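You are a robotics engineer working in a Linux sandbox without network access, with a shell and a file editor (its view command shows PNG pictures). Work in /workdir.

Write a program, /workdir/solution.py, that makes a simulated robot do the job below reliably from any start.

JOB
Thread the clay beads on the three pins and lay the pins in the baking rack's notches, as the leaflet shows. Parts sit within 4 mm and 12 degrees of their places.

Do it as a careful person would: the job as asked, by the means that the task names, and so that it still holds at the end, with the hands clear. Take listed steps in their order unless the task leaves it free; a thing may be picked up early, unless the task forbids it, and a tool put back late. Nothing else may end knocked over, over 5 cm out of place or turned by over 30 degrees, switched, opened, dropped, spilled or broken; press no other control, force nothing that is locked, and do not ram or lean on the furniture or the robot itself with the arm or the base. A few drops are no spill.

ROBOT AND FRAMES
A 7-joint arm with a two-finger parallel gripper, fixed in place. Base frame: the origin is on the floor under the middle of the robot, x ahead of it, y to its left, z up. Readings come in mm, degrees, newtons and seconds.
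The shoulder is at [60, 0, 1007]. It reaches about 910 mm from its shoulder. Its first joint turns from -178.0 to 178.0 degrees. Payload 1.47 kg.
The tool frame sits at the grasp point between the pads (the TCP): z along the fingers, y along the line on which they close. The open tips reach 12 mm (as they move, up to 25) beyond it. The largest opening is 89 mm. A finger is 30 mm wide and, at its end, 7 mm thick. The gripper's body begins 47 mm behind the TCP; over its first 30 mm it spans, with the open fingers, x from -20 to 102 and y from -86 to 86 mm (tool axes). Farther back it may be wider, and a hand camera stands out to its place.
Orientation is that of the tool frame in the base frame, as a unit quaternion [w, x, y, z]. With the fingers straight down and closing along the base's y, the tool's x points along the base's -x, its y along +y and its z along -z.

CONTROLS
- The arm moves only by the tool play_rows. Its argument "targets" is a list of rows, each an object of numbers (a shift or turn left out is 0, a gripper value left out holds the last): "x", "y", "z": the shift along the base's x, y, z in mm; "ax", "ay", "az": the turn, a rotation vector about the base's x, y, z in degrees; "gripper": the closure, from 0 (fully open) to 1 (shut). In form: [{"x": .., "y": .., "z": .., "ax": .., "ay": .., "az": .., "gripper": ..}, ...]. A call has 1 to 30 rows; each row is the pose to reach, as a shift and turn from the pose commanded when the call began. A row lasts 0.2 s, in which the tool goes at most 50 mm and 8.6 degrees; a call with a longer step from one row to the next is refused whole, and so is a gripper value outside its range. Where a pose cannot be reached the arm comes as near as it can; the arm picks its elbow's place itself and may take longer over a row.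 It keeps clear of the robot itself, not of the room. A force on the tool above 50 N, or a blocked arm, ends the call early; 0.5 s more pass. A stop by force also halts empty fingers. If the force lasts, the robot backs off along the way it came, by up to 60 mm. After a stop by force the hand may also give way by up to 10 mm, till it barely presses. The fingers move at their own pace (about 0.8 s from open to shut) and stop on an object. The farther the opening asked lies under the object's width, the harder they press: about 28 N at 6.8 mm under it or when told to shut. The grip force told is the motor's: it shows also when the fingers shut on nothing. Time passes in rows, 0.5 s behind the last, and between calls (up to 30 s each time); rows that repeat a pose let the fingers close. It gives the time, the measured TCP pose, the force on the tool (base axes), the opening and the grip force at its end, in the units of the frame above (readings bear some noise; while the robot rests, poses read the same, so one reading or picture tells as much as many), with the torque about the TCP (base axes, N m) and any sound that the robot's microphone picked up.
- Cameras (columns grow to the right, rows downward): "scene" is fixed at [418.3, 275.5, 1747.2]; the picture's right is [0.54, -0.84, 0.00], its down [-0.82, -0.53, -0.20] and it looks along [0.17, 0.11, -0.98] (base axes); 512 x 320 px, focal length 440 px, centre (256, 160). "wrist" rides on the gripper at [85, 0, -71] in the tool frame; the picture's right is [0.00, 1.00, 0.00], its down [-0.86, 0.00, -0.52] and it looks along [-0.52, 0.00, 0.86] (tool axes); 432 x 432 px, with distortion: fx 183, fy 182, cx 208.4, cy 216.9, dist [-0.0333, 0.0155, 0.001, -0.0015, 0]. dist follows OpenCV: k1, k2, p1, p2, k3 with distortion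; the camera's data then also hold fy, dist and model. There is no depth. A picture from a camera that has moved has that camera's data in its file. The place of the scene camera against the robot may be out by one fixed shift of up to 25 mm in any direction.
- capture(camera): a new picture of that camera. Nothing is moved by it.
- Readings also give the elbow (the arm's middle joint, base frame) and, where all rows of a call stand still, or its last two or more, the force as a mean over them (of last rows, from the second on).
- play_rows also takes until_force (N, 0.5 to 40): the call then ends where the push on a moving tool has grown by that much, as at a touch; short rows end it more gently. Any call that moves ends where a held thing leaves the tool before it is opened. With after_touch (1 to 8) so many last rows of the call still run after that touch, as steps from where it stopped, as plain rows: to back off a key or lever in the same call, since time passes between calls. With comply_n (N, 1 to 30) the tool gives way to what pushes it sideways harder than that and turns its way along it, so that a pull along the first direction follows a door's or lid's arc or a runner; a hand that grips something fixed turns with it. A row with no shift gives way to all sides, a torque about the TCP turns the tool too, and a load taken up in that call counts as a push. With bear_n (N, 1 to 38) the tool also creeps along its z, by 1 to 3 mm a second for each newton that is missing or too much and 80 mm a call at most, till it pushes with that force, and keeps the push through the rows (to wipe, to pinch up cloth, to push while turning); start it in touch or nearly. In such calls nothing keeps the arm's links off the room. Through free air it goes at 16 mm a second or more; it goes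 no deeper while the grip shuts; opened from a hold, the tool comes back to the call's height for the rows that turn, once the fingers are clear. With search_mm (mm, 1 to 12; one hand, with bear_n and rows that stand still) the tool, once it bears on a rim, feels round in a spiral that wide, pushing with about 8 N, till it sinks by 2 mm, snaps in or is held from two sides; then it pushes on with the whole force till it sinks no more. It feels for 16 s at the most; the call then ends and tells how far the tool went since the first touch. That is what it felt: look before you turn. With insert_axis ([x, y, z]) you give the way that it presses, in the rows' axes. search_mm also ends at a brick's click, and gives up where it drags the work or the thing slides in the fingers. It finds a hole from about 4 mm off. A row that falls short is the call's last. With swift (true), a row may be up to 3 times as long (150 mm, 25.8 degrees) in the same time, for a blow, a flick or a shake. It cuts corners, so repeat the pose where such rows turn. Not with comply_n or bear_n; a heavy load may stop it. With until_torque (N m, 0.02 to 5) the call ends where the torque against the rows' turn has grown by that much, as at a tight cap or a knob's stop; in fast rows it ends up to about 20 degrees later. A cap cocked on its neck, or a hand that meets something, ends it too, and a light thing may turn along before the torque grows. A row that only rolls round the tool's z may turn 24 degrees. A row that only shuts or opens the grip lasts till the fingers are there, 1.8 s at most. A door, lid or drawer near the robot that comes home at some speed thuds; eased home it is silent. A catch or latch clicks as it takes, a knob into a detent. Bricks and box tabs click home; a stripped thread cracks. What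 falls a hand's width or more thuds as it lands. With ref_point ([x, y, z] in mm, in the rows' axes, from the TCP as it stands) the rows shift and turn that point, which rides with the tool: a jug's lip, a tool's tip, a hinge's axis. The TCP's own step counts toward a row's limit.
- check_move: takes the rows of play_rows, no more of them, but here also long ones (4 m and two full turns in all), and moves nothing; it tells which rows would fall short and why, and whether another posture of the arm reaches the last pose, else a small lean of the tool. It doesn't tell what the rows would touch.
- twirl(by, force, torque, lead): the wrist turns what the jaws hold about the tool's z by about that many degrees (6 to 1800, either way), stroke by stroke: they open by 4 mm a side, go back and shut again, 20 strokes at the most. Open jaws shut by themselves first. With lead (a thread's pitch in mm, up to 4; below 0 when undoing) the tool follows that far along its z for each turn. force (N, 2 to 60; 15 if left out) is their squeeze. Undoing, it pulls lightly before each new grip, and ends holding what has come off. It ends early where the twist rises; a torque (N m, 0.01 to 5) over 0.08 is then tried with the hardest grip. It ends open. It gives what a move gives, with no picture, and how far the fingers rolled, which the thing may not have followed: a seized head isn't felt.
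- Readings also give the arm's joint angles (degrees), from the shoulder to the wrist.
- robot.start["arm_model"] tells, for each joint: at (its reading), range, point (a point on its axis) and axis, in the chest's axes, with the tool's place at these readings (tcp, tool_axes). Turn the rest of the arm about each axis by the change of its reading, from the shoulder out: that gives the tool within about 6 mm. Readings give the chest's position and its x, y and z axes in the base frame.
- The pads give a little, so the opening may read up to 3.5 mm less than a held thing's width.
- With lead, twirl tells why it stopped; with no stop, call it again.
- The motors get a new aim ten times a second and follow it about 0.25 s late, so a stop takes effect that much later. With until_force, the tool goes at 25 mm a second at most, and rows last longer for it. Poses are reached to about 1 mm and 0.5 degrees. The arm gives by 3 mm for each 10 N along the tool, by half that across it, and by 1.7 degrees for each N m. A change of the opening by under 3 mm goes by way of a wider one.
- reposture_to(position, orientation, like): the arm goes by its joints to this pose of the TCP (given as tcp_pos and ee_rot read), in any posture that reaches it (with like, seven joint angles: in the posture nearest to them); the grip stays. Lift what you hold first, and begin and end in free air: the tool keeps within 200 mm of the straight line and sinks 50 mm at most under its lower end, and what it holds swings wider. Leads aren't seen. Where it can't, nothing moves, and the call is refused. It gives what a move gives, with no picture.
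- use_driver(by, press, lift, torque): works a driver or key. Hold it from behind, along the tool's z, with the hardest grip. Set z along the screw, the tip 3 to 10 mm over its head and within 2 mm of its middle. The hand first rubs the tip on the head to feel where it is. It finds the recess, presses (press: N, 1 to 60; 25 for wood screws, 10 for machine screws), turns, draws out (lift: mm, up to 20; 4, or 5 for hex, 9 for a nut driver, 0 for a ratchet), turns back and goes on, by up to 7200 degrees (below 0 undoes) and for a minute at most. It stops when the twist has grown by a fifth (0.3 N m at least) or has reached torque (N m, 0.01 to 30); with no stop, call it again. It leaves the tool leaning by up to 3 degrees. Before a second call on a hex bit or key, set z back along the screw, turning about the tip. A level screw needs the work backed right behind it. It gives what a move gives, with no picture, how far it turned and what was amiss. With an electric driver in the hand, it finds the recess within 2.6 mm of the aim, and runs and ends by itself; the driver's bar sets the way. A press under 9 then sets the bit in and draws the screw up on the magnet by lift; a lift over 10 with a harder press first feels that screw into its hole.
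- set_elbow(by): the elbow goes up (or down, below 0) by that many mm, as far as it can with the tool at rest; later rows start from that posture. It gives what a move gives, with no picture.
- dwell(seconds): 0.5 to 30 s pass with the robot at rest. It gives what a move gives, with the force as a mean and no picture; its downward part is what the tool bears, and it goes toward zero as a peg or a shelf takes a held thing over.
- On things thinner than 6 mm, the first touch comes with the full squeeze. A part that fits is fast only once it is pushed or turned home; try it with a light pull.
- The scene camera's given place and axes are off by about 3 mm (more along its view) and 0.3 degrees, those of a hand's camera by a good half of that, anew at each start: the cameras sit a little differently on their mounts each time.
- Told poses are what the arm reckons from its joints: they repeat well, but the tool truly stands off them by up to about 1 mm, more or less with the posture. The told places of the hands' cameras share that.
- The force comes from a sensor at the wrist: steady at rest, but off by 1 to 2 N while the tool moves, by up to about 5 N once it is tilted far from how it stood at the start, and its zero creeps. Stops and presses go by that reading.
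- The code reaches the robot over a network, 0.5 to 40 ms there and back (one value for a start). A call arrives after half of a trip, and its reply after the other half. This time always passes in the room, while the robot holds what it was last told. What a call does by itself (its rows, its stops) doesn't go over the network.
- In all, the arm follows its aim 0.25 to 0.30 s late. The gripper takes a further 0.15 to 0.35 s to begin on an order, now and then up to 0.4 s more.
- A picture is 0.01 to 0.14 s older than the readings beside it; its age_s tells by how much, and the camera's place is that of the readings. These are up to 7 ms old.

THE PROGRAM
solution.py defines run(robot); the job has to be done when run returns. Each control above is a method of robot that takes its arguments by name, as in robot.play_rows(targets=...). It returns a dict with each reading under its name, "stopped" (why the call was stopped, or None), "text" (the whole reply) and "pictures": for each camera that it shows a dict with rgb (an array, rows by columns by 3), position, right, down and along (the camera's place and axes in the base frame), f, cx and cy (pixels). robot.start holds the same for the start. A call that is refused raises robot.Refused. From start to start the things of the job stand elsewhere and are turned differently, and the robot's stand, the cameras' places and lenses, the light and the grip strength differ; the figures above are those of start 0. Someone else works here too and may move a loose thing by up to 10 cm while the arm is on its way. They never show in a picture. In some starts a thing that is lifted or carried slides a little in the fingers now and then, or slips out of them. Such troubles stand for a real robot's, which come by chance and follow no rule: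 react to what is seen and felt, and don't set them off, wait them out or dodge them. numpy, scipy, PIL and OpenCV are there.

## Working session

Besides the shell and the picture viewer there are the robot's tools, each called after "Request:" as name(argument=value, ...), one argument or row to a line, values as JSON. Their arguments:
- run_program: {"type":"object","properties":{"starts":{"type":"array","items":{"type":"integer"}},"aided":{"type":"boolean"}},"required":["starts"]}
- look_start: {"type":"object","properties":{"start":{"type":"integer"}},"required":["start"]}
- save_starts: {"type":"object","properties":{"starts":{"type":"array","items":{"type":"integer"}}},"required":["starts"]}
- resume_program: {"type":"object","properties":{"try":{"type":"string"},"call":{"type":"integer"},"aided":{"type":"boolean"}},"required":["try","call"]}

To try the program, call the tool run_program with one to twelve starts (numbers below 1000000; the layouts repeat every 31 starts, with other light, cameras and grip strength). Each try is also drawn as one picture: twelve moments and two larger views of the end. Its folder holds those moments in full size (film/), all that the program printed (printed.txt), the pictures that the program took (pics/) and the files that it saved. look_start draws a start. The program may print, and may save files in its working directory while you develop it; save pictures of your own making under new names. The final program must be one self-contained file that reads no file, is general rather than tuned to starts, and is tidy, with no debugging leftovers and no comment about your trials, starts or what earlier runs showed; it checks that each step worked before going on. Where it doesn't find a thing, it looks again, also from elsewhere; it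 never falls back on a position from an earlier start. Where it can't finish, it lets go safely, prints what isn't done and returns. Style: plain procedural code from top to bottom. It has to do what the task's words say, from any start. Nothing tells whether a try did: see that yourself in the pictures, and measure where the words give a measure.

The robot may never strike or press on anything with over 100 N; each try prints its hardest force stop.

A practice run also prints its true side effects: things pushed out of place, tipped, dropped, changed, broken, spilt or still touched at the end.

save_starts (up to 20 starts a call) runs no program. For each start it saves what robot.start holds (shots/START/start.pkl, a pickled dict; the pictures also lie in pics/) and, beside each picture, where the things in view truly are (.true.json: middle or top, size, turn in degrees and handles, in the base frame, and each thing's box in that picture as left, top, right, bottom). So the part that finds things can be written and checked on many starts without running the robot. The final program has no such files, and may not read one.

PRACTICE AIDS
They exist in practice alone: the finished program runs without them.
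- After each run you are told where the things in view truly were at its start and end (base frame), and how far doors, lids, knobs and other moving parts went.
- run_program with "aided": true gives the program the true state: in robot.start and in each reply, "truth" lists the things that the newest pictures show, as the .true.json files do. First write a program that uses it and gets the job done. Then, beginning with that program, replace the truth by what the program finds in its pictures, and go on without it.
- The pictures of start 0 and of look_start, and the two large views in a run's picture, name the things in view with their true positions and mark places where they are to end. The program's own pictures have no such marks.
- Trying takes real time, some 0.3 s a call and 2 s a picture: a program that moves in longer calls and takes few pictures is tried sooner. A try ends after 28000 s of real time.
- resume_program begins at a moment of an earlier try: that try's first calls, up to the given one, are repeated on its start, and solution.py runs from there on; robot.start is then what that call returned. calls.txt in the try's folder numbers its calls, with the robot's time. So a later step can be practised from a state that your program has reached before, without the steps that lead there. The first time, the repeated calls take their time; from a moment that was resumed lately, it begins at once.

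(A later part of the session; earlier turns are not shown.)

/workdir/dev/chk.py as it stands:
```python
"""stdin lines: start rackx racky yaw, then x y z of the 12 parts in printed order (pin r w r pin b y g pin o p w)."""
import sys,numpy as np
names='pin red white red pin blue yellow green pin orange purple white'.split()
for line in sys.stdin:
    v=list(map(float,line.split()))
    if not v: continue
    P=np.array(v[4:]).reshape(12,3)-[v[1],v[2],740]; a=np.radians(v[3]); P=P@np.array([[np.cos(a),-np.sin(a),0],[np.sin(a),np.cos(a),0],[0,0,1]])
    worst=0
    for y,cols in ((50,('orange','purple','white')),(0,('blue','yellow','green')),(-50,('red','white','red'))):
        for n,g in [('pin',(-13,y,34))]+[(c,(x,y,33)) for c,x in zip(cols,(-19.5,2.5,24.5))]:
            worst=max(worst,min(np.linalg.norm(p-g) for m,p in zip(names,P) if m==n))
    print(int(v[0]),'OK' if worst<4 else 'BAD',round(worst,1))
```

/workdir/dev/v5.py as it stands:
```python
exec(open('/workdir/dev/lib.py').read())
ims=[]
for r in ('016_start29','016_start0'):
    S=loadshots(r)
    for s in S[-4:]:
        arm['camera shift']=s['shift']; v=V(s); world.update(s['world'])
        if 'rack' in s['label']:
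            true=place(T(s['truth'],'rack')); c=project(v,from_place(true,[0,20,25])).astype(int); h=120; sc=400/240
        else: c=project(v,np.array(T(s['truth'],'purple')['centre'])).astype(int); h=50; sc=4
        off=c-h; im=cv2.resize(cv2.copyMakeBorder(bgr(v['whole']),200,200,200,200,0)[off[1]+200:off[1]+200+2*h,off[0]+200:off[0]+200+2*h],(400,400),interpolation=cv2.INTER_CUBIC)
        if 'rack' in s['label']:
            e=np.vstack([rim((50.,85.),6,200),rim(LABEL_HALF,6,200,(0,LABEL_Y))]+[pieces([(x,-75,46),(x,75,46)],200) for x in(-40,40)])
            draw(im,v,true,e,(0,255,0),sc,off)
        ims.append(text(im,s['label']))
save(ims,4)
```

View /workdir/runs/054_start255/film.png

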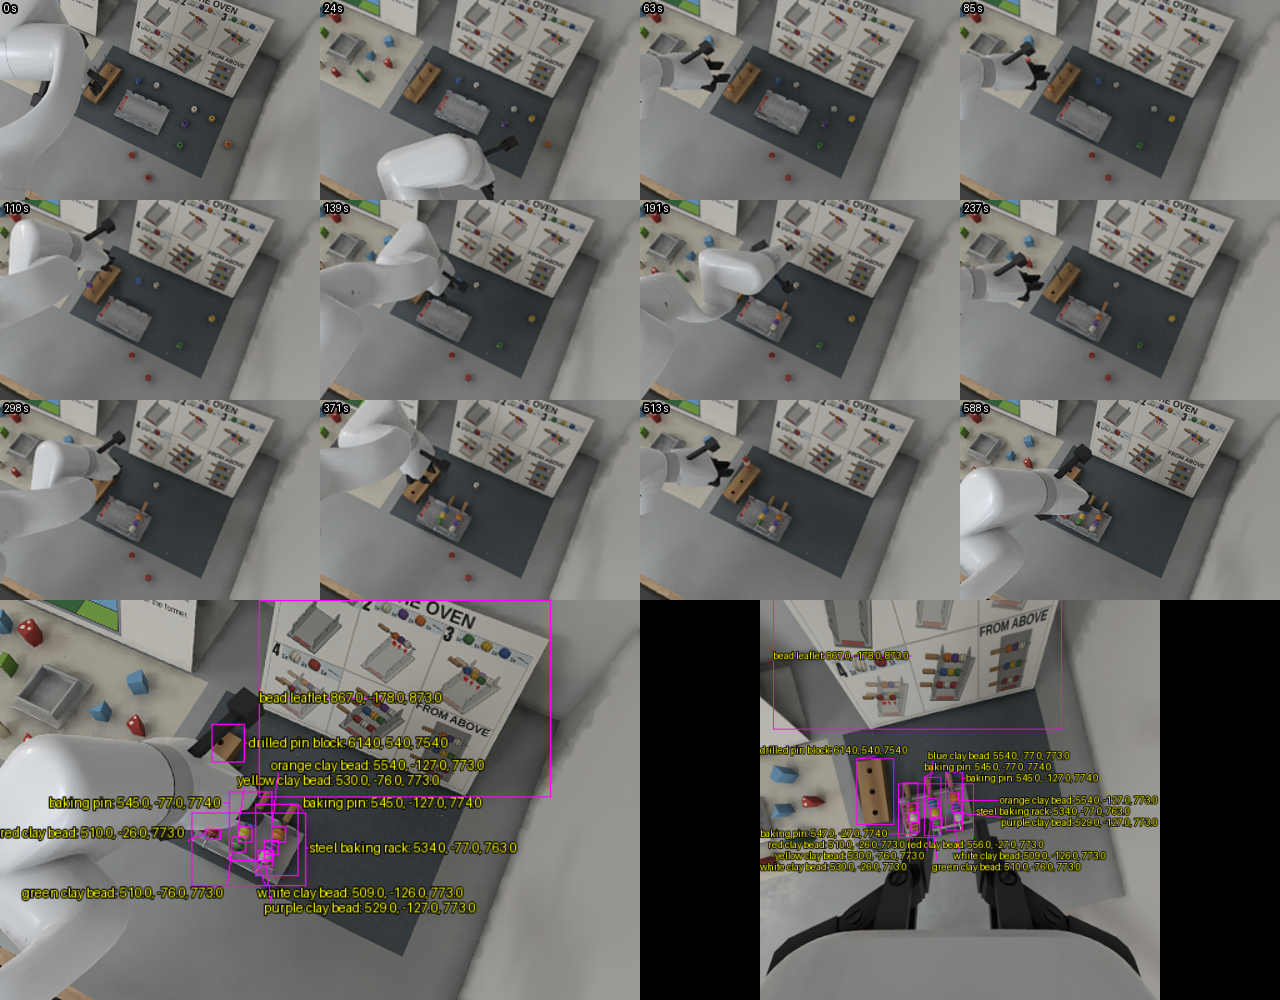

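Request:
run_program(
  starts=[265,266,267,268,269,270,271,272,273,274,275,276],
)

```text
start 265: the program ran to its end; ended at 573 s after 423 calls; force stops 0; side effects: none; picture: runs/055_start265/film.png
truly, at the start (base frame, mm): steel baking rack middle [623.0, -230.0, 763.0], turned -97.0 degrees; baking pin middle [626.0, -15.0, 818.0], turned -71.0 degrees; red clay bead middle [410.0, -349.0, 750.0], turned 58.0 degrees; white clay bead middle [563.0, -407.0, 750.0], turned 52.0 degrees; red clay bead middle [446.0, -145.0, 750.0], turned -158.0 degrees; baking pin middle [673.0, 2.0, 818.0], turned -71.0 degrees; blue clay bead middle [628.0, -122.0, 750.0], turned -165.0 degrees; yellow clay bead middle [500.0, -170.0, 750.0], turned -144.0 degrees; green clay bead middle [670.0, -370.0, 750.0], turned -124.0 degrees; baking pin middle [721.0, 18.0, 818.0], turned -71.0 degrees; orange clay bead middle [528.0, -109.0, 750.0], turned 17.0 degrees; purple clay bead middle [611.0, -356.0, 750.0], turned -7.0 degrees; white clay bead middle [641.0, -433.0, 750.0], turned 35.0 degrees; drilled pin block middle [673.0, 2.0, 754.0], turned -71.0 degrees; medium red clay log middle [625.0, 158.0, 760.0], turned 40.0 degrees; dark green clay log middle [541.0, 209.0, 760.0], turned -110.0 degrees
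truly, at the end (base frame, mm): steel baking rack middle [623.0, -230.0, 763.0], turned -97.0 degrees; baking pin middle [673.0, -225.0, 774.0], turned 173.0 degrees; red clay bead middle [569.0, -247.0, 773.0], turned -7.0 degrees; white clay bead middle [669.0, -260.0, 773.0], turned -7.0 degrees; red clay bead middle [575.0, -204.0, 773.0], turned -7.0 degrees; baking pin middle [624.0, -218.0, 774.0], turned 173.0 degrees; blue clay bead middle [625.0, -209.0, 773.0], turned -7.0 degrees; yellow clay bead middle [622.0, -234.0, 773.0], turned 173.0 degrees; green clay bead middle [620.0, -254.0, 773.0], turned 173.0 degrees; baking pin middle [574.0, -213.0, 774.0], turned 173.0 degrees; orange clay bead middle [674.0, -216.0, 773.0], turned 173.0 degrees; purple clay bead middle [671.0, -240.0, 773.0], turned 173.0 degrees; white clay bead middle [572.0, -227.0, 773.0], turned -7.0 degrees; drilled pin block middle [673.0, 2.0, 754.0], turned -71.0 degrees; bead leaflet middle [873.0, -208.0, 873.0], turned -90.0 degrees; medium red clay log middle [625.0, 158.0, 760.0], turned 40.0 degrees
Done: the pin with orange, purple, white in its notches
Done: the pin with blue, yellow, green in its notches
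Done: the pin with red, white, red in its notches

start 266: the program ran to its end; ended at 612 s after 453 calls; force stops 0; side effects: none; picture: runs/055_start266/film.png
truly, at the start (base frame, mm): steel baking rack middle [647.0, -199.0, 763.0], turned -115.0 degrees; baking pin middle [454.0, -46.0, 818.0], turned -71.0 degrees; red clay bead middle [711.0, -400.0, 750.0], turned -62.0 degrees; white clay bead middle [655.0, -335.0, 750.0], turned 63.0 degrees; red clay bead middle [486.0, -356.0, 750.0], turned -28.0 degrees; baking pin middle [501.0, -30.0, 818.0], turned -71.0 degrees; blue clay bead middle [459.0, -178.0, 750.0], turned -115.0 degrees; yellow clay bead middle [511.0, -174.0, 750.0], turned -97.0 degrees; green clay bead middle [614.0, -457.0, 750.0], turned -154.0 degrees; baking pin middle [548.0, -13.0, 818.0], turned -71.0 degrees; orange clay bead middle [415.0, -249.0, 750.0], turned 69.0 degrees; purple clay bead middle [519.0, -411.0, 750.0], turned -75.0 degrees; white clay bead middle [744.0, -450.0, 750.0], turned 69.0 degrees; drilled pin block middle [501.0, -30.0, 754.0], turned -71.0 degrees
truly, at the end (base frame, mm): steel baking rack middle [647.0, -198.0, 763.0], turned -115.0 degrees; baking pin middle [697.0, -209.0, 774.0], turned 155.0 degrees; red clay bead middle [611.0, -159.0, 773.0], turned 155.0 degrees; white clay bead middle [682.0, -241.0, 773.0], turned -25.0 degrees; red clay bead middle [592.0, -199.0, 773.0], turned 155.0 degrees; baking pin middle [652.0, -189.0, 774.0], turned 155.0 degrees; blue clay bead middle [655.0, -181.0, 773.0], turned 155.0 degrees; yellow clay bead middle [645.0, -202.0, 773.0], turned 155.0 degrees; green clay bead middle [637.0, -220.0, 773.0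], turned 155.0 degrees; baking pin middle [607.0, -167.0, 774.0], turned 155.0 degrees; orange clay bead middle [701.0, -201.0, 773.0], turned -26.0 degrees; purple clay bead middle [691.0, -223.0, 773.0], turned 155.0 degrees; white clay bead middle [601.0, -181.0, 773.0], turned -25.0 degrees; drilled pin block middle [501.0, -30.0, 754.0], turned -71.0 degrees; bead leaflet middle [876.0, -185.0, 873.0], turned -90.0 degrees; medium red clay log middle [625.0, 158.0, 760.0], turned 40.0 degrees
Done: the pin with orange, purple, white in its notches
Done: the pin with blue, yellow, green in its notches
Done: the pin with red, white, red in its notches

start 267: the program ran to its end; ended at 540 s after 399 calls; force stops 0; side effects: none; picture: runs/055_start267/film.png
truly, at the start (base frame, mm): steel baking rack middle [501.0, -54.0, 763.0], turned 92.0 degrees; baking pin middle [512.0, 70.0, 818.0], turned -100.0 degrees; red clay bead middle [658.0, -333.0, 750.0], turned -96.0 degrees; white clay bead middle [493.0, -256.0, 750.0], turned -169.0 degrees; red clay bead middle [611.0, -146.0, 750.0], turned 140.0 degrees; baking pin middle [561.0, 61.0, 818.0], turned -100.0 degrees; blue clay bead middle [652.0, -260.0, 750.0], turned 145.0 degrees; yellow clay bead middle [662.0, -118.0, 750.0], turned 88.0 degrees; green clay bead middle [581.0, -222.0, 750.0], turned 160.0 degrees; baking pin middle [610.0, 52.0, 818.0], turned -100.0 degrees; orange clay bead middle [495.0, -168.0, 750.0], turned 99.0 degrees; purple clay bead middle [597.0, -324.0, 750.0], turned -155.0 degrees; white clay bead middle [447.0, -176.0, 750.0], turned 36.0 degrees; drilled pin block middle [561.0, 61.0, 754.0], turned -100.0 degrees; bead leaflet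 middle [811.0, -26.0, 873.0], turned -90.0 degrees
truly, at the end (base frame, mm): steel baking rack middle [501.0, -54.0, 763.0], turned 92.0 degrees; baking pin middle [451.0, -68.0, 774.0], turned 1.0 degrees; red clay bead middle [549.0, -30.0, 773.0], turned 2.0 degrees; white clay bead middle [450.0, -33.0, 773.0], turned -179.0 degrees; red clay bead middle [551.0, -74.0, 773.0], turned -178.0 degrees; baking pin middle [501.0, -66.0, 774.0], turned 2.0 degrees; blue clay bead middle [501.0, -75.0, 773.0], turned -178.0 degrees; yellow clay bead middle [500.0, -51.0, 773.0], turned -178.0 degrees; green clay bead middle [500.0, -31.0, 773.0], turned -178.0 degrees; baking pin middle [551.0, -65.0, 774.0], turned 2.0 degrees; orange clay bead middle [451.0, -77.0, 773.0], turned -179.0 degrees; purple clay bead middle [451.0, -53.0, 773.0], turned 1.0 degrees; white clay bead middle [550.0, -50.0, 773.0], turned 2.0 degrees; drilled pin block middle [561.0, 61.0, 754.0], turned -100.0 degrees; bead leaflet middle [811.0, -26.0, 873.0], turned -90.0 degrees
Done: the pin with orange, purple, white in its notches
Done: the pin with blue, yellow, green in its notches
Done: the pin with red, white, red in its notches

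start 268: the program ran to its end; ended at 624 s after 490 calls; force stops 0; side effects: none; picture: runs/055_start268/film.png
truly, at the start (base frame, mm): steel baking rack middle [662.0, 6.0, 763.0], turned -70.0 degrees; baking pin middle [554.0, 147.0, 818.0], turned -81.0 degrees; red clay bead middle [691.0, 266.0, 750.0], turned 102.0 degrees; white clay bead middle [721.0, -157.0, 750.0], turned -85.0 degrees; red clay bead middle [599.0, -231.0, 750.0], turned -60.0 degrees; baking pin middle [604.0, 155.0, 818.0], turned -81.0 degrees; blue clay bead middle [671.0, -198.0, 750.0], turned -71.0 degrees; yellow clay bead middle [425.0, -34.0, 750.0], turned 148.0 degrees; green clay bead middle [557.0, -114.0, 750.0], turned 57.0 degrees; baking pin middle [653.0, 163.0, 818.0], turned -81.0 degrees; orange clay bead middle [665.0, -277.0, 750.0], turned -101.0 degrees; purple clay bead middle [562.0, -168.0, 750.0], turned -173.0 degrees; white clay bead middle [464.0, 143.0, 750.0], turned -36.0 degrees; drilled pin block middle [604.0, 155.0, 754.0], turned -81.0 degrees
truly, at the end (base frame, mm): steel baking rack middle [662.0, 6.0, 763.0], turned -70.0 degrees; baking pin middle [704.0, 33.0, 774.0], turned -159.0 degrees; red clay bead middle [608.0, 9.0, 773.0], turned 20.0 degrees; white clay bead middle [717.0, 1.0, 773.0], turned -159.0 degrees; red clay bead middle [623.0, -34.0, 773.0], turned -160.0 degrees; baking pin middle [658.0, 17.0, 774.0], turned -160.0 degrees; blue clay bead middle [655.0, 25.0, 773.0], turned -160.0 degrees; yellow clay bead middle [663.0, 3.0, 773.0], turned 20.0 degrees; green clay bead middle [670.0, -16.0, 773.0], turned 20.0 degrees; baking pin middle [611.0, 0.0, 774.0], turned -160.0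 degrees; orange clay bead middle [701.0, 42.0, 773.0], turned -159.0 degrees; purple clay bead middle [710.0, 20.0, 773.0], turned 21.0 degrees; white clay bead middle [617.0, -15.0, 773.0], turned -160.0 degrees; drilled pin block middle [604.0, 155.0, 754.0], turned -81.0 degrees; bead leaflet middle [876.0, 15.0, 873.0], turned -90.0 degrees
Done: the pin with orange, purple, white in its notches
Done: the pin with blue, yellow, green in its notches
Done: the pin with red, white, red in its notches

start 269: the program ran to its end; ended at 557 s after 412 calls; force stops 0; side effects: none; picture: runs/055_start269/film.png
truly, at the start (base frame, mm): steel baking rack middle [694.0, -27.0, 763.0], turned -83.0 degrees; baking pin middle [555.0, 132.0, 818.0], turned -80.0 degrees; red clay bead middle [648.0, -223.0, 750.0], turned 100.0 degrees; white clay bead middle [697.0, -200.0, 750.0], turned 64.0 degrees; red clay bead middle [560.0, -138.0, 750.0], turned 160.0 degrees; baking pin middle [604.0, 141.0, 818.0], turned -80.0 degrees; blue clay bead middle [540.0, -276.0, 750.0], turned 144.0 degrees; yellow clay bead middle [706.0, -139.0, 750.0], turned -4.0 degrees; green clay bead middle [537.0, -177.0, 750.0], turned 12.0 degrees; baking pin middle [653.0, 149.0, 818.0], turned -80.0 degrees; orange clay bead middle [673.0, -307.0, 750.0], turned -113.0 degrees; purple clay bead middle [514.0, -130.0, 750.0], turned 104.0 degrees; white clay bead middle [528.0, -2.0, 750.0], turned 105.0 degrees
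truly, at the end (base frame, mm): steel baking rack middle [693.0, -23.0, 763.0], turned -84.0 degrees; baking pin middle [741.0, -6.0, 774.0], turned -174.0 degrees; red clay bead middle [646.0, -52.0, 773.0], turned 7.0 degrees; white clay bead middle [745.0, -40.0, 773.0], turned 7.0 degrees; red clay bead middle [641.0, -7.0, 773.0], turned 7.0 degrees; baking pin middle [691.0, -12.0, 774.0], turned -174.0 degrees; blue clay bead middle [690.0, -3.0, 773.0], turned 6.0 degrees; yellow clay bead middle [692.0, -26.0, 773.0], turned -174.0 degrees; green clay bead middle [694.0, -46.0, 773.0], turned 6.0 degrees; baking pin middle [642.0, -16.0, 774.0], turned -173.0 degrees; orange clay bead middle [739.0, 3.0, 773.0], turned -174.0 degrees; purple clay bead middle [742.0, -20.0, 773.0], turned 7.0 degrees; white clay bead middle [644.0, -32.0, 773.0], turned 7.0 degrees; drilled pin block middle [604.0, 143.0, 754.0], turned -80.0 degrees; bead leaflet middle [915.0, -62.0, 873.0], turned -91.0 degrees
Done: the pin with orange, purple, white in its notches
Done: the pin with blue, yellow, green in its notches
Done: the pin with red, white, red in its notches

start 270: the program ran to its end; ended at 600 s after 441 calls; force stops 0; side effects: none; picture: runs/055_start270/film.png
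truly, at the start (base frame, mm): steel baking rack middle [599.0, -37.0, 763.0], turned 90.0 degrees; baking pin middle [572.0, 65.0, 818.0], turned -90.0 degrees; red clay bead middle [444.0, -96.0, 750.0], turned 115.0 degrees; white clay bead middle [622.0, -381.0, 750.0], turned 70.0 degrees; red clay bead middle [545.0, 126.0, 750.0], turned -131.0 degrees; baking pin middle [622.0, 65.0, 818.0], turned -90.0 degrees; blue clay bead middle [730.0, -342.0, 750.0], turned 133.0 degrees; yellow clay bead middle [634.0, -226.0, 750.0], turned -11.0 degrees; green clay bead middle [631.0, -331.0, 750.0], turned -146.0 degrees; baking pin middle [672.0, 65.0, 818.0], turned -90.0 degrees; orange clay bead middle [540.0, -215.0, 750.0], turned -145.0 degrees; purple clay bead middle [673.0, -224.0, 750.0], turned -91.0 degrees; white clay bead middle [638.0, -268.0, 750.0], turned 117.0 degrees; drilled pin block middle [622.0, 65.0, 754.0], turned -90.0 degrees
truly, at the end (base frame, mm): steel baking rack middle [599.0, -37.0, 763.0], turned 90.0 degrees; baking pin middle [549.0, -49.0, 774.0], turned 0.0 degrees; red clay bead middle [649.0, -14.0, 773.0], turned 180.0 degrees; white clay bead middle [649.0, -34.0, 773.0], turned 180.0 degrees; red clay bead middle [649.0, -59.0, 773.0], turned 0.0 degrees; baking pin middle [599.0, -48.0, 774.0], turned 0.0 degrees; blue clay bead middle [599.0, -57.0, 773.0], turned 180.0 degrees; yellow clay bead middle [600.0, -33.0, 773.0], turned 0.0 degrees; green clay bead middle [599.0, -13.0, 773.0], turned 0.0 degrees; baking pin middle [649.0, -50.0, 774.0], turned 0.0 degrees; orange clay bead middle [550.0, -58.0, 773.0], turned -180.0 degrees; purple clay bead middle [550.0, -35.0, 773.0], turned -180.0 degrees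; white clay bead middle [550.0, -15.0, 773.0], turned -180.0 degrees; drilled pin block middle [622.0, 65.0, 754.0], turned -90.0 degrees; bead leaflet middle [864.0, -35.0, 873.0], turned -90.0 degrees
Done: the pin with orange, purple, white in its notches
Done: the pin with blue, yellow, green in its notches
Done: the pin with red, white, red in its notches

start 271: the program ran to its end; ended at 576 s after 423 calls; force stops 0; side effects: none; picture: runs/055_start271/film.png
truly, at the start (base frame, mm): steel baking rack middle [432.0, -266.0, 763.0], turned -22.0 degrees; baking pin middle [596.0, 60.0, 818.0], turned -103.0 degrees; red clay bead middle [613.0, -106.0, 750.0], turned 81.0 degrees; white clay bead middle [739.0, -290.0, 750.0], turned -110.0 degrees; red clay bead middle [772.0, -384.0, 750.0], turned 19.0 degrees; baking pin middle [645.0, 49.0, 818.0], turned -103.0 degrees; blue clay bead middle [605.0, -307.0, 750.0], turned -30.0 degrees; yellow clay bead middle [692.0, -60.0, 750.0], turned 174.0 degrees; green clay bead middle [562.0, -32.0, 750.0], turned 77.0 degrees; baking pin middle [694.0, 37.0, 818.0], turned -103.0 degrees; orange clay bead middle [691.0, -191.0, 750.0], turned -178.0 degrees; purple clay bead middle [580.0, -224.0, 750.0], turned 102.0 degrees; white clay bead middle [651.0, -261.0, 750.0], turned 134.0 degrees; dark green clay log middle [541.0, 259.0, 760.0], turned -110.0 degrees; small red clay log middle [512.0, 358.0, 760.0], turned -35.0 degrees; medium red clay log middle [625.0, 208.0, 760.0], turned 40.0 degrees
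truly, at the end (base frame, mm): steel baking rack middle [431.0, -266.0, 763.0], turned -22.0 degrees; baking pin middle [440.0, -215.0, 774.0], turned -112.0 degrees; red clay bead middle [394.0, -304.0, 773.0], turned 68.0 degrees; white clay bead middle [417.0, -314.0, 773.0], turned -112.0 degrees; red clay bead middle [436.0, -321.0, 773.0], turned -112.0 degrees; baking pin middle [421.0, -261.0, 774.0], turned -112.0 degrees; blue clay bead middle [413.0, -258.0, 773.0], turned -112.0 degrees; yellow clay bead middle [436.0, -267.0, 773.0], turned 68.0 degrees; green clay bead middle [454.0, -275.0, 773.0], turned 68.0 degrees; baking pin middle [403.0, -308.0, 774.0], turned -112.0 degrees; orange clay bead middle [432.0, -212.0, 773.0], turned 68.0 degrees; purple clay bead middle [454.0, -221.0, 773.0], turned 68.0 degrees; white clay bead middle [472.0, -229.0, 773.0], turned 68.0 degrees; drilled pin block middle [645.0, 50.0, 754.0], turned -103.0 degrees; bead leaflet middle [874.0, -137.0, 873.0], turned -89.0 degrees
Done: the pin with orange, purple, white in its notches
Done: the pin with blue, yellow, green in its notches
Done: the pin with red, white, red in its notches

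start 272: the program ran to its end; ended at 549 s after 412 calls; force stops 0; side effects: none; picture: runs/055_start272/film.png
truly, at the start (base frame, mm): steel baking rack middle [647.0, -211.0, 763.0], turned 85.0 degrees; baking pin middle [515.0, 17.0, 818.0], turned -108.0 degrees; red clay bead middle [386.0, -209.0, 750.0], turned 138.0 degrees; white clay bead middle [582.0, -349.0, 750.0], turned 155.0 degrees; red clay bead middle [457.0, -402.0, 750.0], turned 152.0 degrees; baking pin middle [562.0, 2.0, 818.0], turned -108.0 degrees; blue clay bead middle [364.0, -425.0, 750.0], turned -43.0 degrees; yellow clay bead middle [537.0, -415.0, 750.0], turned -169.0 degrees; green clay bead middle [521.0, -213.0, 750.0], turned 123.0 degrees; baking pin middle [610.0, -13.0, 818.0], turned -108.0 degrees; orange clay bead middle [489.0, -269.0, 750.0], turned 26.0 degrees; purple clay bead middle [438.0, -120.0, 750.0], turned 174.0 degrees; white clay bead middle [600.0, -399.0, 750.0], turned 172.0 degrees; drilled pin block middle [562.0, 2.0, 754.0], turned -108.0 degrees; medium red clay log middle [625.0, 158.0, 760.0], turned 40.0 degrees
truly, at the end (base frame, mm): steel baking rack middle [647.0, -211.0, 763.0], turned 85.0 degrees; baking pin middle [595.0, -217.0, 774.0], turned -5.0 degrees; red clay bead middle [694.0, -236.0, 773.0], turned 175.0 degrees; white clay bead middle [599.0, -182.0, 773.0], turned 175.0 degrees; red clay bead middle [699.0, -192.0, 773.0], turned 175.0 degrees; baking pin middle [645.0, -222.0, 774.0], turned -5.0 degrees; blue clay bead middle [644.0, -231.0, 773.0], turned -5.0 degrees; yellow clay bead middle [646.0, -207.0, 773.0], turned -5.0 degrees; green clay bead middle [648.0, -187.0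, 773.0], turned 175.0 degrees; baking pin middle [695.0, -227.0, 774.0], turned -5.0 degrees; orange clay bead middle [594.0, -226.0, 773.0], turned 175.0 degrees; purple clay bead middle [597.0, -202.0, 773.0], turned 174.0 degrees; white clay bead middle [697.0, -212.0, 773.0], turned 175.0 degrees; drilled pin block middle [562.0, 2.0, 754.0], turned -108.0 degrees; bead leaflet middle [875.0, -154.0, 873.0], turned -87.0 degrees; medium red clay log middle [625.0, 158.0, 760.0], turned 40.0 degrees
Done: the pin with orange, purple, white in its notches
Done: the pin with blue, yellow, green in its notches
Done: the pin with red, white, red in its notches

start 273: the program ran to its end; ended at 574 s after 442 calls; force stops 0; side effects: none; picture: runs/055_start273/film.png
truly, at the start (base frame, mm): steel baking rack middle [624.0, -226.0, 763.0], turned -84.0 degrees; baking pin middle [477.0, -84.0, 818.0], turned -67.0 degrees; red clay bead middle [641.0, -47.0, 750.0], turned 42.0 degrees; white clay bead middle [474.0, -237.0, 750.0], turned 59.0 degrees; red clay bead middle [737.0, -8.0, 750.0], turned 68.0 degrees; baking pin middle [523.0, -65.0, 818.0], turned -67.0 degrees; blue clay bead middle [662.0, -480.0, 750.0], turned -154.0 degrees; yellow clay bead middle [577.0, -359.0, 750.0], turned 155.0 degrees; green clay bead middle [623.0, -319.0, 750.0], turned -174.0 degrees; baking pin middle [569.0, -45.0, 818.0], turned -67.0 degrees; orange clay bead middle [489.0, -367.0, 750.0], turned -147.0 degrees; purple clay bead middle [418.0, -407.0, 750.0], turned -105.0 degrees; white clay bead middle [654.0, -93.0, 750.0], turned 46.0 degrees; drilled pin block middle [523.0, -65.0, 754.0], turned -67.0 degrees
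truly, at the end (base frame, mm): steel baking rack middle [623.0, -223.0, 763.0], turned -84.0 degrees; baking pin middle [671.0, -205.0, 774.0], turned -173.0 degrees; red clay bead middle [571.0, -207.0, 773.0], turned 6.0 degrees; white clay bead middle [574.0, -233.0, 773.0], turned 6.0 degrees; red clay bead middle [576.0, -253.0, 773.0], turned -174.0 degrees; baking pin middle [621.0, -212.0, 774.0], turned -174.0 degrees; blue clay bead middle [620.0, -203.0, 773.0], turned -174.0 degrees; yellow clay bead middle [623.0, -227.0, 773.0], turned 6.0 degrees; green clay bead middle [625.0, -247.0, 773.0], turned 7.0 degrees; baking pin middle [572.0, -216.0, 774.0], turned -174.0 degrees; orange clay bead middle [670.0, -196.0, 773.0], turned -173.0 degrees; purple clay bead middle [673.0, -221.0, 773.0], turned -174.0 degrees; white clay bead middle [675.0, -241.0, 773.0], turned 6.0 degrees; drilled pin block middle [523.0, -65.0, 754.0], turned -67.0 degrees; bead leaflet middle [880.0, -202.0, 873.0], turned -91.0 degrees; medium red clay log middle [625.0, 158.0, 760.0], turned 40.0 degrees
Done: the pin with orange, purple, white in its notches
Done: the pin with blue, yellow, green in its notches
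Done: the pin with red, white, red in its notches

start 274: the program ran to its end; ended at 553 s after 434 calls; force stops 0; side effects: none; picture: runs/055_start274/film.png
truly, at the start (base frame, mm): steel baking rack middle [658.0, -200.0, 763.0], turned -84.0 degrees; baking pin middle [485.0, -17.0, 818.0], turned -98.0 degrees; red clay bead middle [723.0, -1.0, 750.0], turned -67.0 degrees; white clay bead middle [682.0, -401.0, 750.0], turned -82.0 degrees; red clay bead middle [535.0, -437.0, 750.0], turned 81.0 degrees; baking pin middle [535.0, -24.0, 818.0], turned -98.0 degrees; blue clay bead middle [643.0, -93.0, 750.0], turned -26.0 degrees; yellow clay bead middle [509.0, -150.0, 750.0], turned 162.0 degrees; green clay bead middle [700.0, -291.0, 750.0], turned 134.0 degrees; baking pin middle [584.0, -31.0, 818.0], turned -98.0 degrees; orange clay bead middle [676.0, -457.0, 750.0], turned -9.0 degrees; purple clay bead middle [608.0, -352.0, 750.0], turned -97.0 degrees; white clay bead middle [423.0, -278.0, 750.0], turned 10.0 degrees; drilled pin block middle [535.0, -24.0, 754.0], turned -98.0 degrees; medium red clay log middle [625.0, 158.0, 760.0], turned 40.0 degrees; dark green clay log middle [541.0, 209.0, 760.0], turned -110.0 degrees
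truly, at the end (base frame, mm): steel baking rack middle [658.0, -199.0, 763.0], turned -84.0 degrees; baking pin middle [706.0, -182.0, 774.0], turned -174.0 degrees; red clay bead middle [606.0, -183.0, 773.0], turned -175.0 degrees; white clay bead middle [710.0, -219.0, 773.0], turned -174.0 degrees; red clay bead middle [610.0, -228.0, 773.0], turned 5.0 degrees; baking pin middle [656.0, -189.0, 774.0], turned -174.0 degrees; blue clay bead middle [656.0, -180.0, 773.0], turned -174.0 degrees; yellow clay bead middle [658.0, -203.0, 773.0], turned 6.0 degrees; green clay bead middle [660.0, -223.0, 773.0], turned 6.0 degrees; baking pin middle [607.0, -192.0, 774.0], turned -175.0 degrees; orange clay bead middle [705.0, -174.0, 773.0], turned -174.0 degrees; purple clay bead middle [708.0, -199.0, 773.0], turned -174.0 degrees; white clay bead middle [608.0, -209.0, 773.0], turned -175.0 degrees; drilled pin block middle [535.0, -24.0, 754.0], turned -98.0 degrees; medium red clay log middle [625.0, 158.0, 760.0], turned 40.0 degrees
Done: the pin with orange, purple, white in its notches
Done: the pin with blue, yellow, green in its notches
Done: the pin with red, white, red in its notches

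start 275: the program ran to its end; ended at 549 s after 412 calls; force stops 0; side effects: none; picture: runs/055_start275/film.png
truly, at the start (base frame, mm): steel baking rack middle [562.0, 20.0, 763.0], turned 77.0 degrees; baking pin middle [567.0, 142.0, 818.0], turned -78.0 degrees; red clay bead middle [571.0, -118.0, 750.0], turned -11.0 degrees; white clay bead middle [670.0, -94.0, 750.0], turned 36.0 degrees; red clay bead middle [599.0, -182.0, 750.0], turned -175.0 degrees; baking pin middle [616.0, 153.0, 818.0], turned -78.0 degrees; blue clay bead middle [655.0, -207.0, 750.0], turned -58.0 degrees; yellow clay bead middle [449.0, 153.0, 750.0], turned 134.0 degrees; green clay bead middle [710.0, 38.0, 750.0], turned -42.0 degrees; baking pin middle [664.0, 163.0, 818.0], turned -78.0 degrees; orange clay bead middle [714.0, -202.0, 750.0], turned 25.0 degrees; purple clay bead middle [514.0, -180.0, 750.0], turned 171.0 degrees; white clay bead middle [538.0, -297.0, 750.0], turned 8.0 degrees; drilled pin block middle [616.0, 153.0, 754.0], turned -78.0 degrees; dark green clay log middle [541.0, 409.0, 760.0], turned -110.0 degrees; medium red clay log middle [625.0, 358.0, 760.0], turned 40.0 degrees
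truly, at the end (base frame, mm): steel baking rack middle [562.0, 20.0, 763.0], turned 77.0 degrees; baking pin middle [511.0, 20.0, 774.0], turned -13.0 degrees; red clay bead middle [606.0, -12.0, 773.0], turned -13.0 degrees; white clay bead middle [519.0, 54.0, 773.0], turned -13.0 degrees; red clay bead middle [616.0, 32.0, 773.0], turned 167.0 degrees; baking pin middle [560.0, 9.0, 774.0], turned -13.0 degrees; blue clay bead middle [558.0, 0.0, 773.0], turned -13.0 degrees; yellow clay bead middle [563.0, 23.0, 773.0], turned 166.0 degrees; green clay bead middle [568.0, 43.0, 773.0], turned -13.0 degrees; baking pin middle [608.0, -3.0, 774.0], turned -13.0 degrees; orange clay bead middle [509.0, 12.0, 773.0], turned -13.0 degrees; purple clay bead middle [514.0, 35.0, 773.0], turned 167.0 degrees; white clay bead middle [611.0, 13.0, 773.0], turned -13.0 degrees; drilled pin block middle [616.0, 153.0, 754.0], turned -78.0 degrees; bead leaflet middle [868.0, 14.0, 873.0], turned -89.0 degrees
Done: the pin with orange, purple, white in its notches
Done: the pin with blue, yellow, green in its notches
Done: the pin with red, white, red in its notches

start 276: the program ran to its end; ended at 576 s after 432 calls; force stops 0; side effects: none; picture: runs/055_start276/film.png
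truly, at the start (base frame, mm): steel baking rack middle [605.0, -21.0, 763.0], turned -119.0 degrees; baking pin middle [619.0, 166.0, 818.0], turned -96.0 degrees; red clay bead middle [815.0, -292.0, 750.0], turned -123.0 degrees; white clay bead middle [548.0, -275.0, 750.0], turned -75.0 degrees; red clay bead middle [565.0, -176.0, 750.0], turned 176.0 degrees; baking pin middle [669.0, 161.0, 818.0], turned -96.0 degrees; blue clay bead middle [745.0, 10.0, 750.0], turned -26.0 degrees; yellow clay bead middle [547.0, 175.0, 750.0], turned -123.0 degrees; green clay bead middle [734.0, -224.0, 750.0], turned 97.0 degrees; baking pin middle [719.0, 156.0, 818.0], turned -96.0 degrees; orange clay bead middle [577.0, -323.0, 750.0], turned 139.0 degrees; purple clay bead middle [649.0, -320.0, 750.0], turned -129.0 degrees; white clay bead middle [700.0, -172.0, 750.0], turned -179.0 degrees; dark green clay log middle [591.0, 358.0, 760.0], turned -110.0 degrees; drilled pin block middle [669.0, 161.0, 754.0], turned -96.0 degrees; small red clay log middle [563.0, 458.0, 760.0], turned -35.0 degrees
truly, at the end (base frame, mm): steel baking rack middle [606.0, -20.0, 763.0], turned -119.0 degrees; baking pin middle [655.0, -32.0, 774.0], turned 152.0 degrees; red clay bead middle [550.0, -16.0, 773.0], turned 152.0 degrees; white clay bead middle [638.0, -64.0, 773.0], turned 151.0 degrees; red clay bead middle [572.0, 23.0, 773.0], turned -28.0 degrees; baking pin middle [612.0, -10.0, 774.0], turned 152.0 degrees; blue clay bead middle [616.0, -2.0, 773.0], turned 152.0 degrees; yellow clay bead middle [605.0, -23.0, 773.0], turned 152.0 degrees; green clay bead middle [595.0, -40.0, 773.0], turned -28.0 degrees; baking pin middle [568.0, 15.0, 774.0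], turned 151.0 degrees; orange clay bead middle [660.0, -25.0, 773.0], turned -29.0 degrees; purple clay bead middle [648.0, -46.0, 773.0], turned 151.0 degrees; white clay bead middle [560.0, 1.0, 773.0], turned 151.0 degrees; drilled pin block middle [669.0, 161.0, 754.0], turned -96.0 degrees
Done: the pin with orange, purple, white in its notches
Done: the pin with blue, yellow, green in its notches
Done: the pin with red, white, red in its notches
```

```bash
cd /workdir && cat > dev/end055.txt <<'E'
265 623 -230 -97 673 -225 774 569 -247 773 669 -260 773 575 -204 773 624 -218 774 625 -209 773 622 -234 773 620 -254 773 574 -213 774 674 -216 773 671 -240 773 572 -227 773
266 647 -198 -115 697 -209 774 611 -159 773 682 -241 773 592 -199 773 652 -189 774 655 -181 773 645 -202 773 637 -220 773 607 -167 774 701 -201 773 691 -223 773 601 -181 773
267 501 -54 92 451 -68 774 549 -30 773 450 -33 773 551 -74 773 501 -66 774 501 -75 773 500 -51 773 500 -31 773 551 -65 774 451 -77 773 451 -53 773 550 -50 773
268 662 6 -70 704 33 774 608 9 773 717 1 773 623 -34 773 658 17 774 655 25 773 663 3 773 670 -16 773 611 0 774 701 42 773 710 20 773 617 -15 773
269 693 -23 -84 741 -6 774 646 -52 773 745 -40 773 641 -7 773 691 -12 774 690 -3 773 692 -26 773 694 -46 773 642 -16 774 739 3 773 742 -20 773 644 -32 773
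270 599 -37 90 549 -49 774 649 -14 773 649 -34 773 649 -59 773 599 -48 774 599 -57 773 600 -33 773 599 -13 773 649 -50 774 550 -58 773 550 -35 773 550 -15 773
271 431 -266 -22 440 -215 774 394 -304 773 417 -314 773 436 -321 773 421 -261 774 413 -258 773 436 -267 773 454 -275 773 403 -308 774 432 -212 773 454 -221 773 472 -229 773
272 647 -211 85 595 -217 774 694 -236 773 599 -182 773 699 -192 773 645 -222 774 644 -231 773 646 -207 773 648 -187 773 695 -227 774 594 -226 773 597 -202 773 697 -212 773
273 623 -223 -84 671 -205 774 571 -207 773 574 -233 773 576 -253 773 621 -212 774 620 -203 773 623 -227 773 625 -247 773 572 -216 774 670 -196 773 673 -221 773 675 -241 773
274 658 -199 -84 706 -182 774 606 -183 773 710 -219 773 610 -228 773 656 -189 774 656 -180 773 658 -203 773 660 -223 773 607 -192 774 705 -174 773 708 -199 773 608 -209 773
275 562 20 77 511 20 774 606 -12 773 519 54 773 616 32 773 560 9 774 558 0 773 563 23 773 568 43 773 608 -3 774 509 12 773 514 35 773 611 13 773
276 606 -20 -119 655 -32 774 550 -16 773 638 -64 773 572 23 773 612 -10 774 616 -2 773 605 -23 773 595 -40 773 568 15 774 660 -25 773 648 -46 773 560 1 773
E
python3 dev/chk.py < dev/end055.txt; cmp solution.py keep/v5.py && echo same; grep -n "open(\|pickle\|truth\|DEV" solution.py; grep -n "^ *#" solution.py | grep -v -- "-----"; cat runs/05[45]_*/printed.txt | sort | uniq -c
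```

```text
265 OK 2.2
266 OK 2.8
267 OK 2.5
268 OK 2.4
269 OK 2.2
270 OK 2.7
271 OK 2.8
272 OK 2.8
273 OK 2.5
274 OK 3.0
275 OK 1.9
276 OK 2.3
same
26:# A finger as the hand camera sees it: its outline, and clean edges as (start, end, way out).
32:# The leaflet's steps in their order: the y of a pair of notches, and the beads from the handle on.
33:# The rack's x runs from the handles to the tips, its y from the FRONT label back.
43:# The parts. Heights are over the table.
63:# The grips. A pin is held by the end of its wire, at a point of the fingers' edge; a fallen one by its handle.
75:# Colours as (hue, spread of the hue, saturation). White goes by its brightness.
79:# What the program knows: the arm's state and the things on the table.
1731:        # The two beads at the tip are gripped as one unless they lie apart.
     24 Done: the pin with blue, yellow, green in its notches
     24 Done: the pin with orange, purple, white in its notches
     24 Done: the pin with red, white, red in its notches
```

View /workdir/runs/055_start269/film.png

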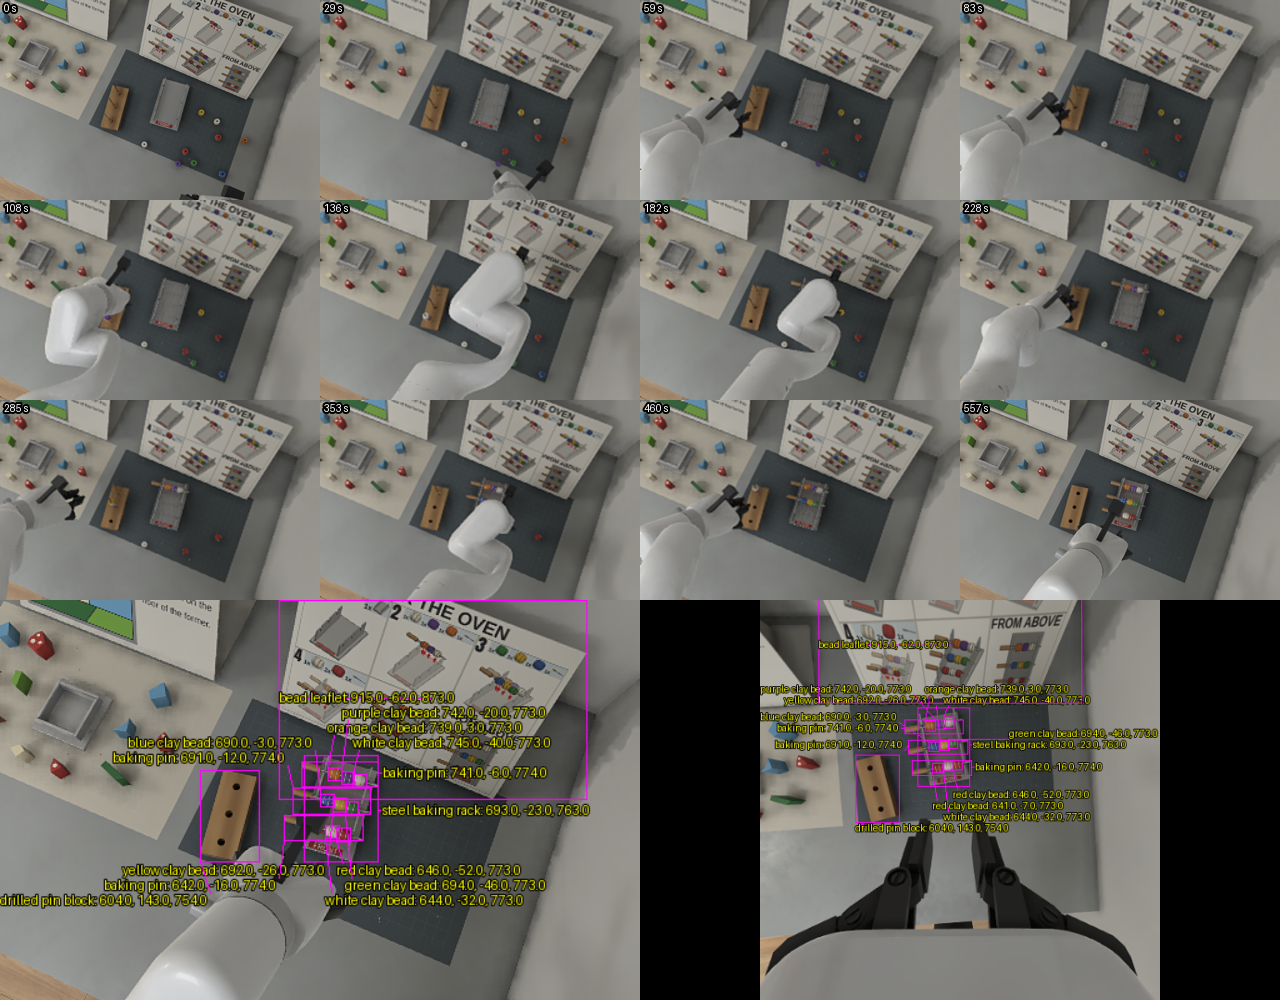

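```bash
cd /workdir && cmp solution.py keep/v5.py && echo identical && python3 -m py_compile solution.py && echo compiles && wc -l solution.py && grep -nE "open\(|np\.load|pickle|imwrite|imread|truth|\.save\(" solution.py; grep -nE "^import|^from" solution.py
```

```text
identical
compiles
1804 solution.py
8:import itertools
10:import cv2
11:import numpy as np
12:from scipy.spatial.transform import Rotation
```

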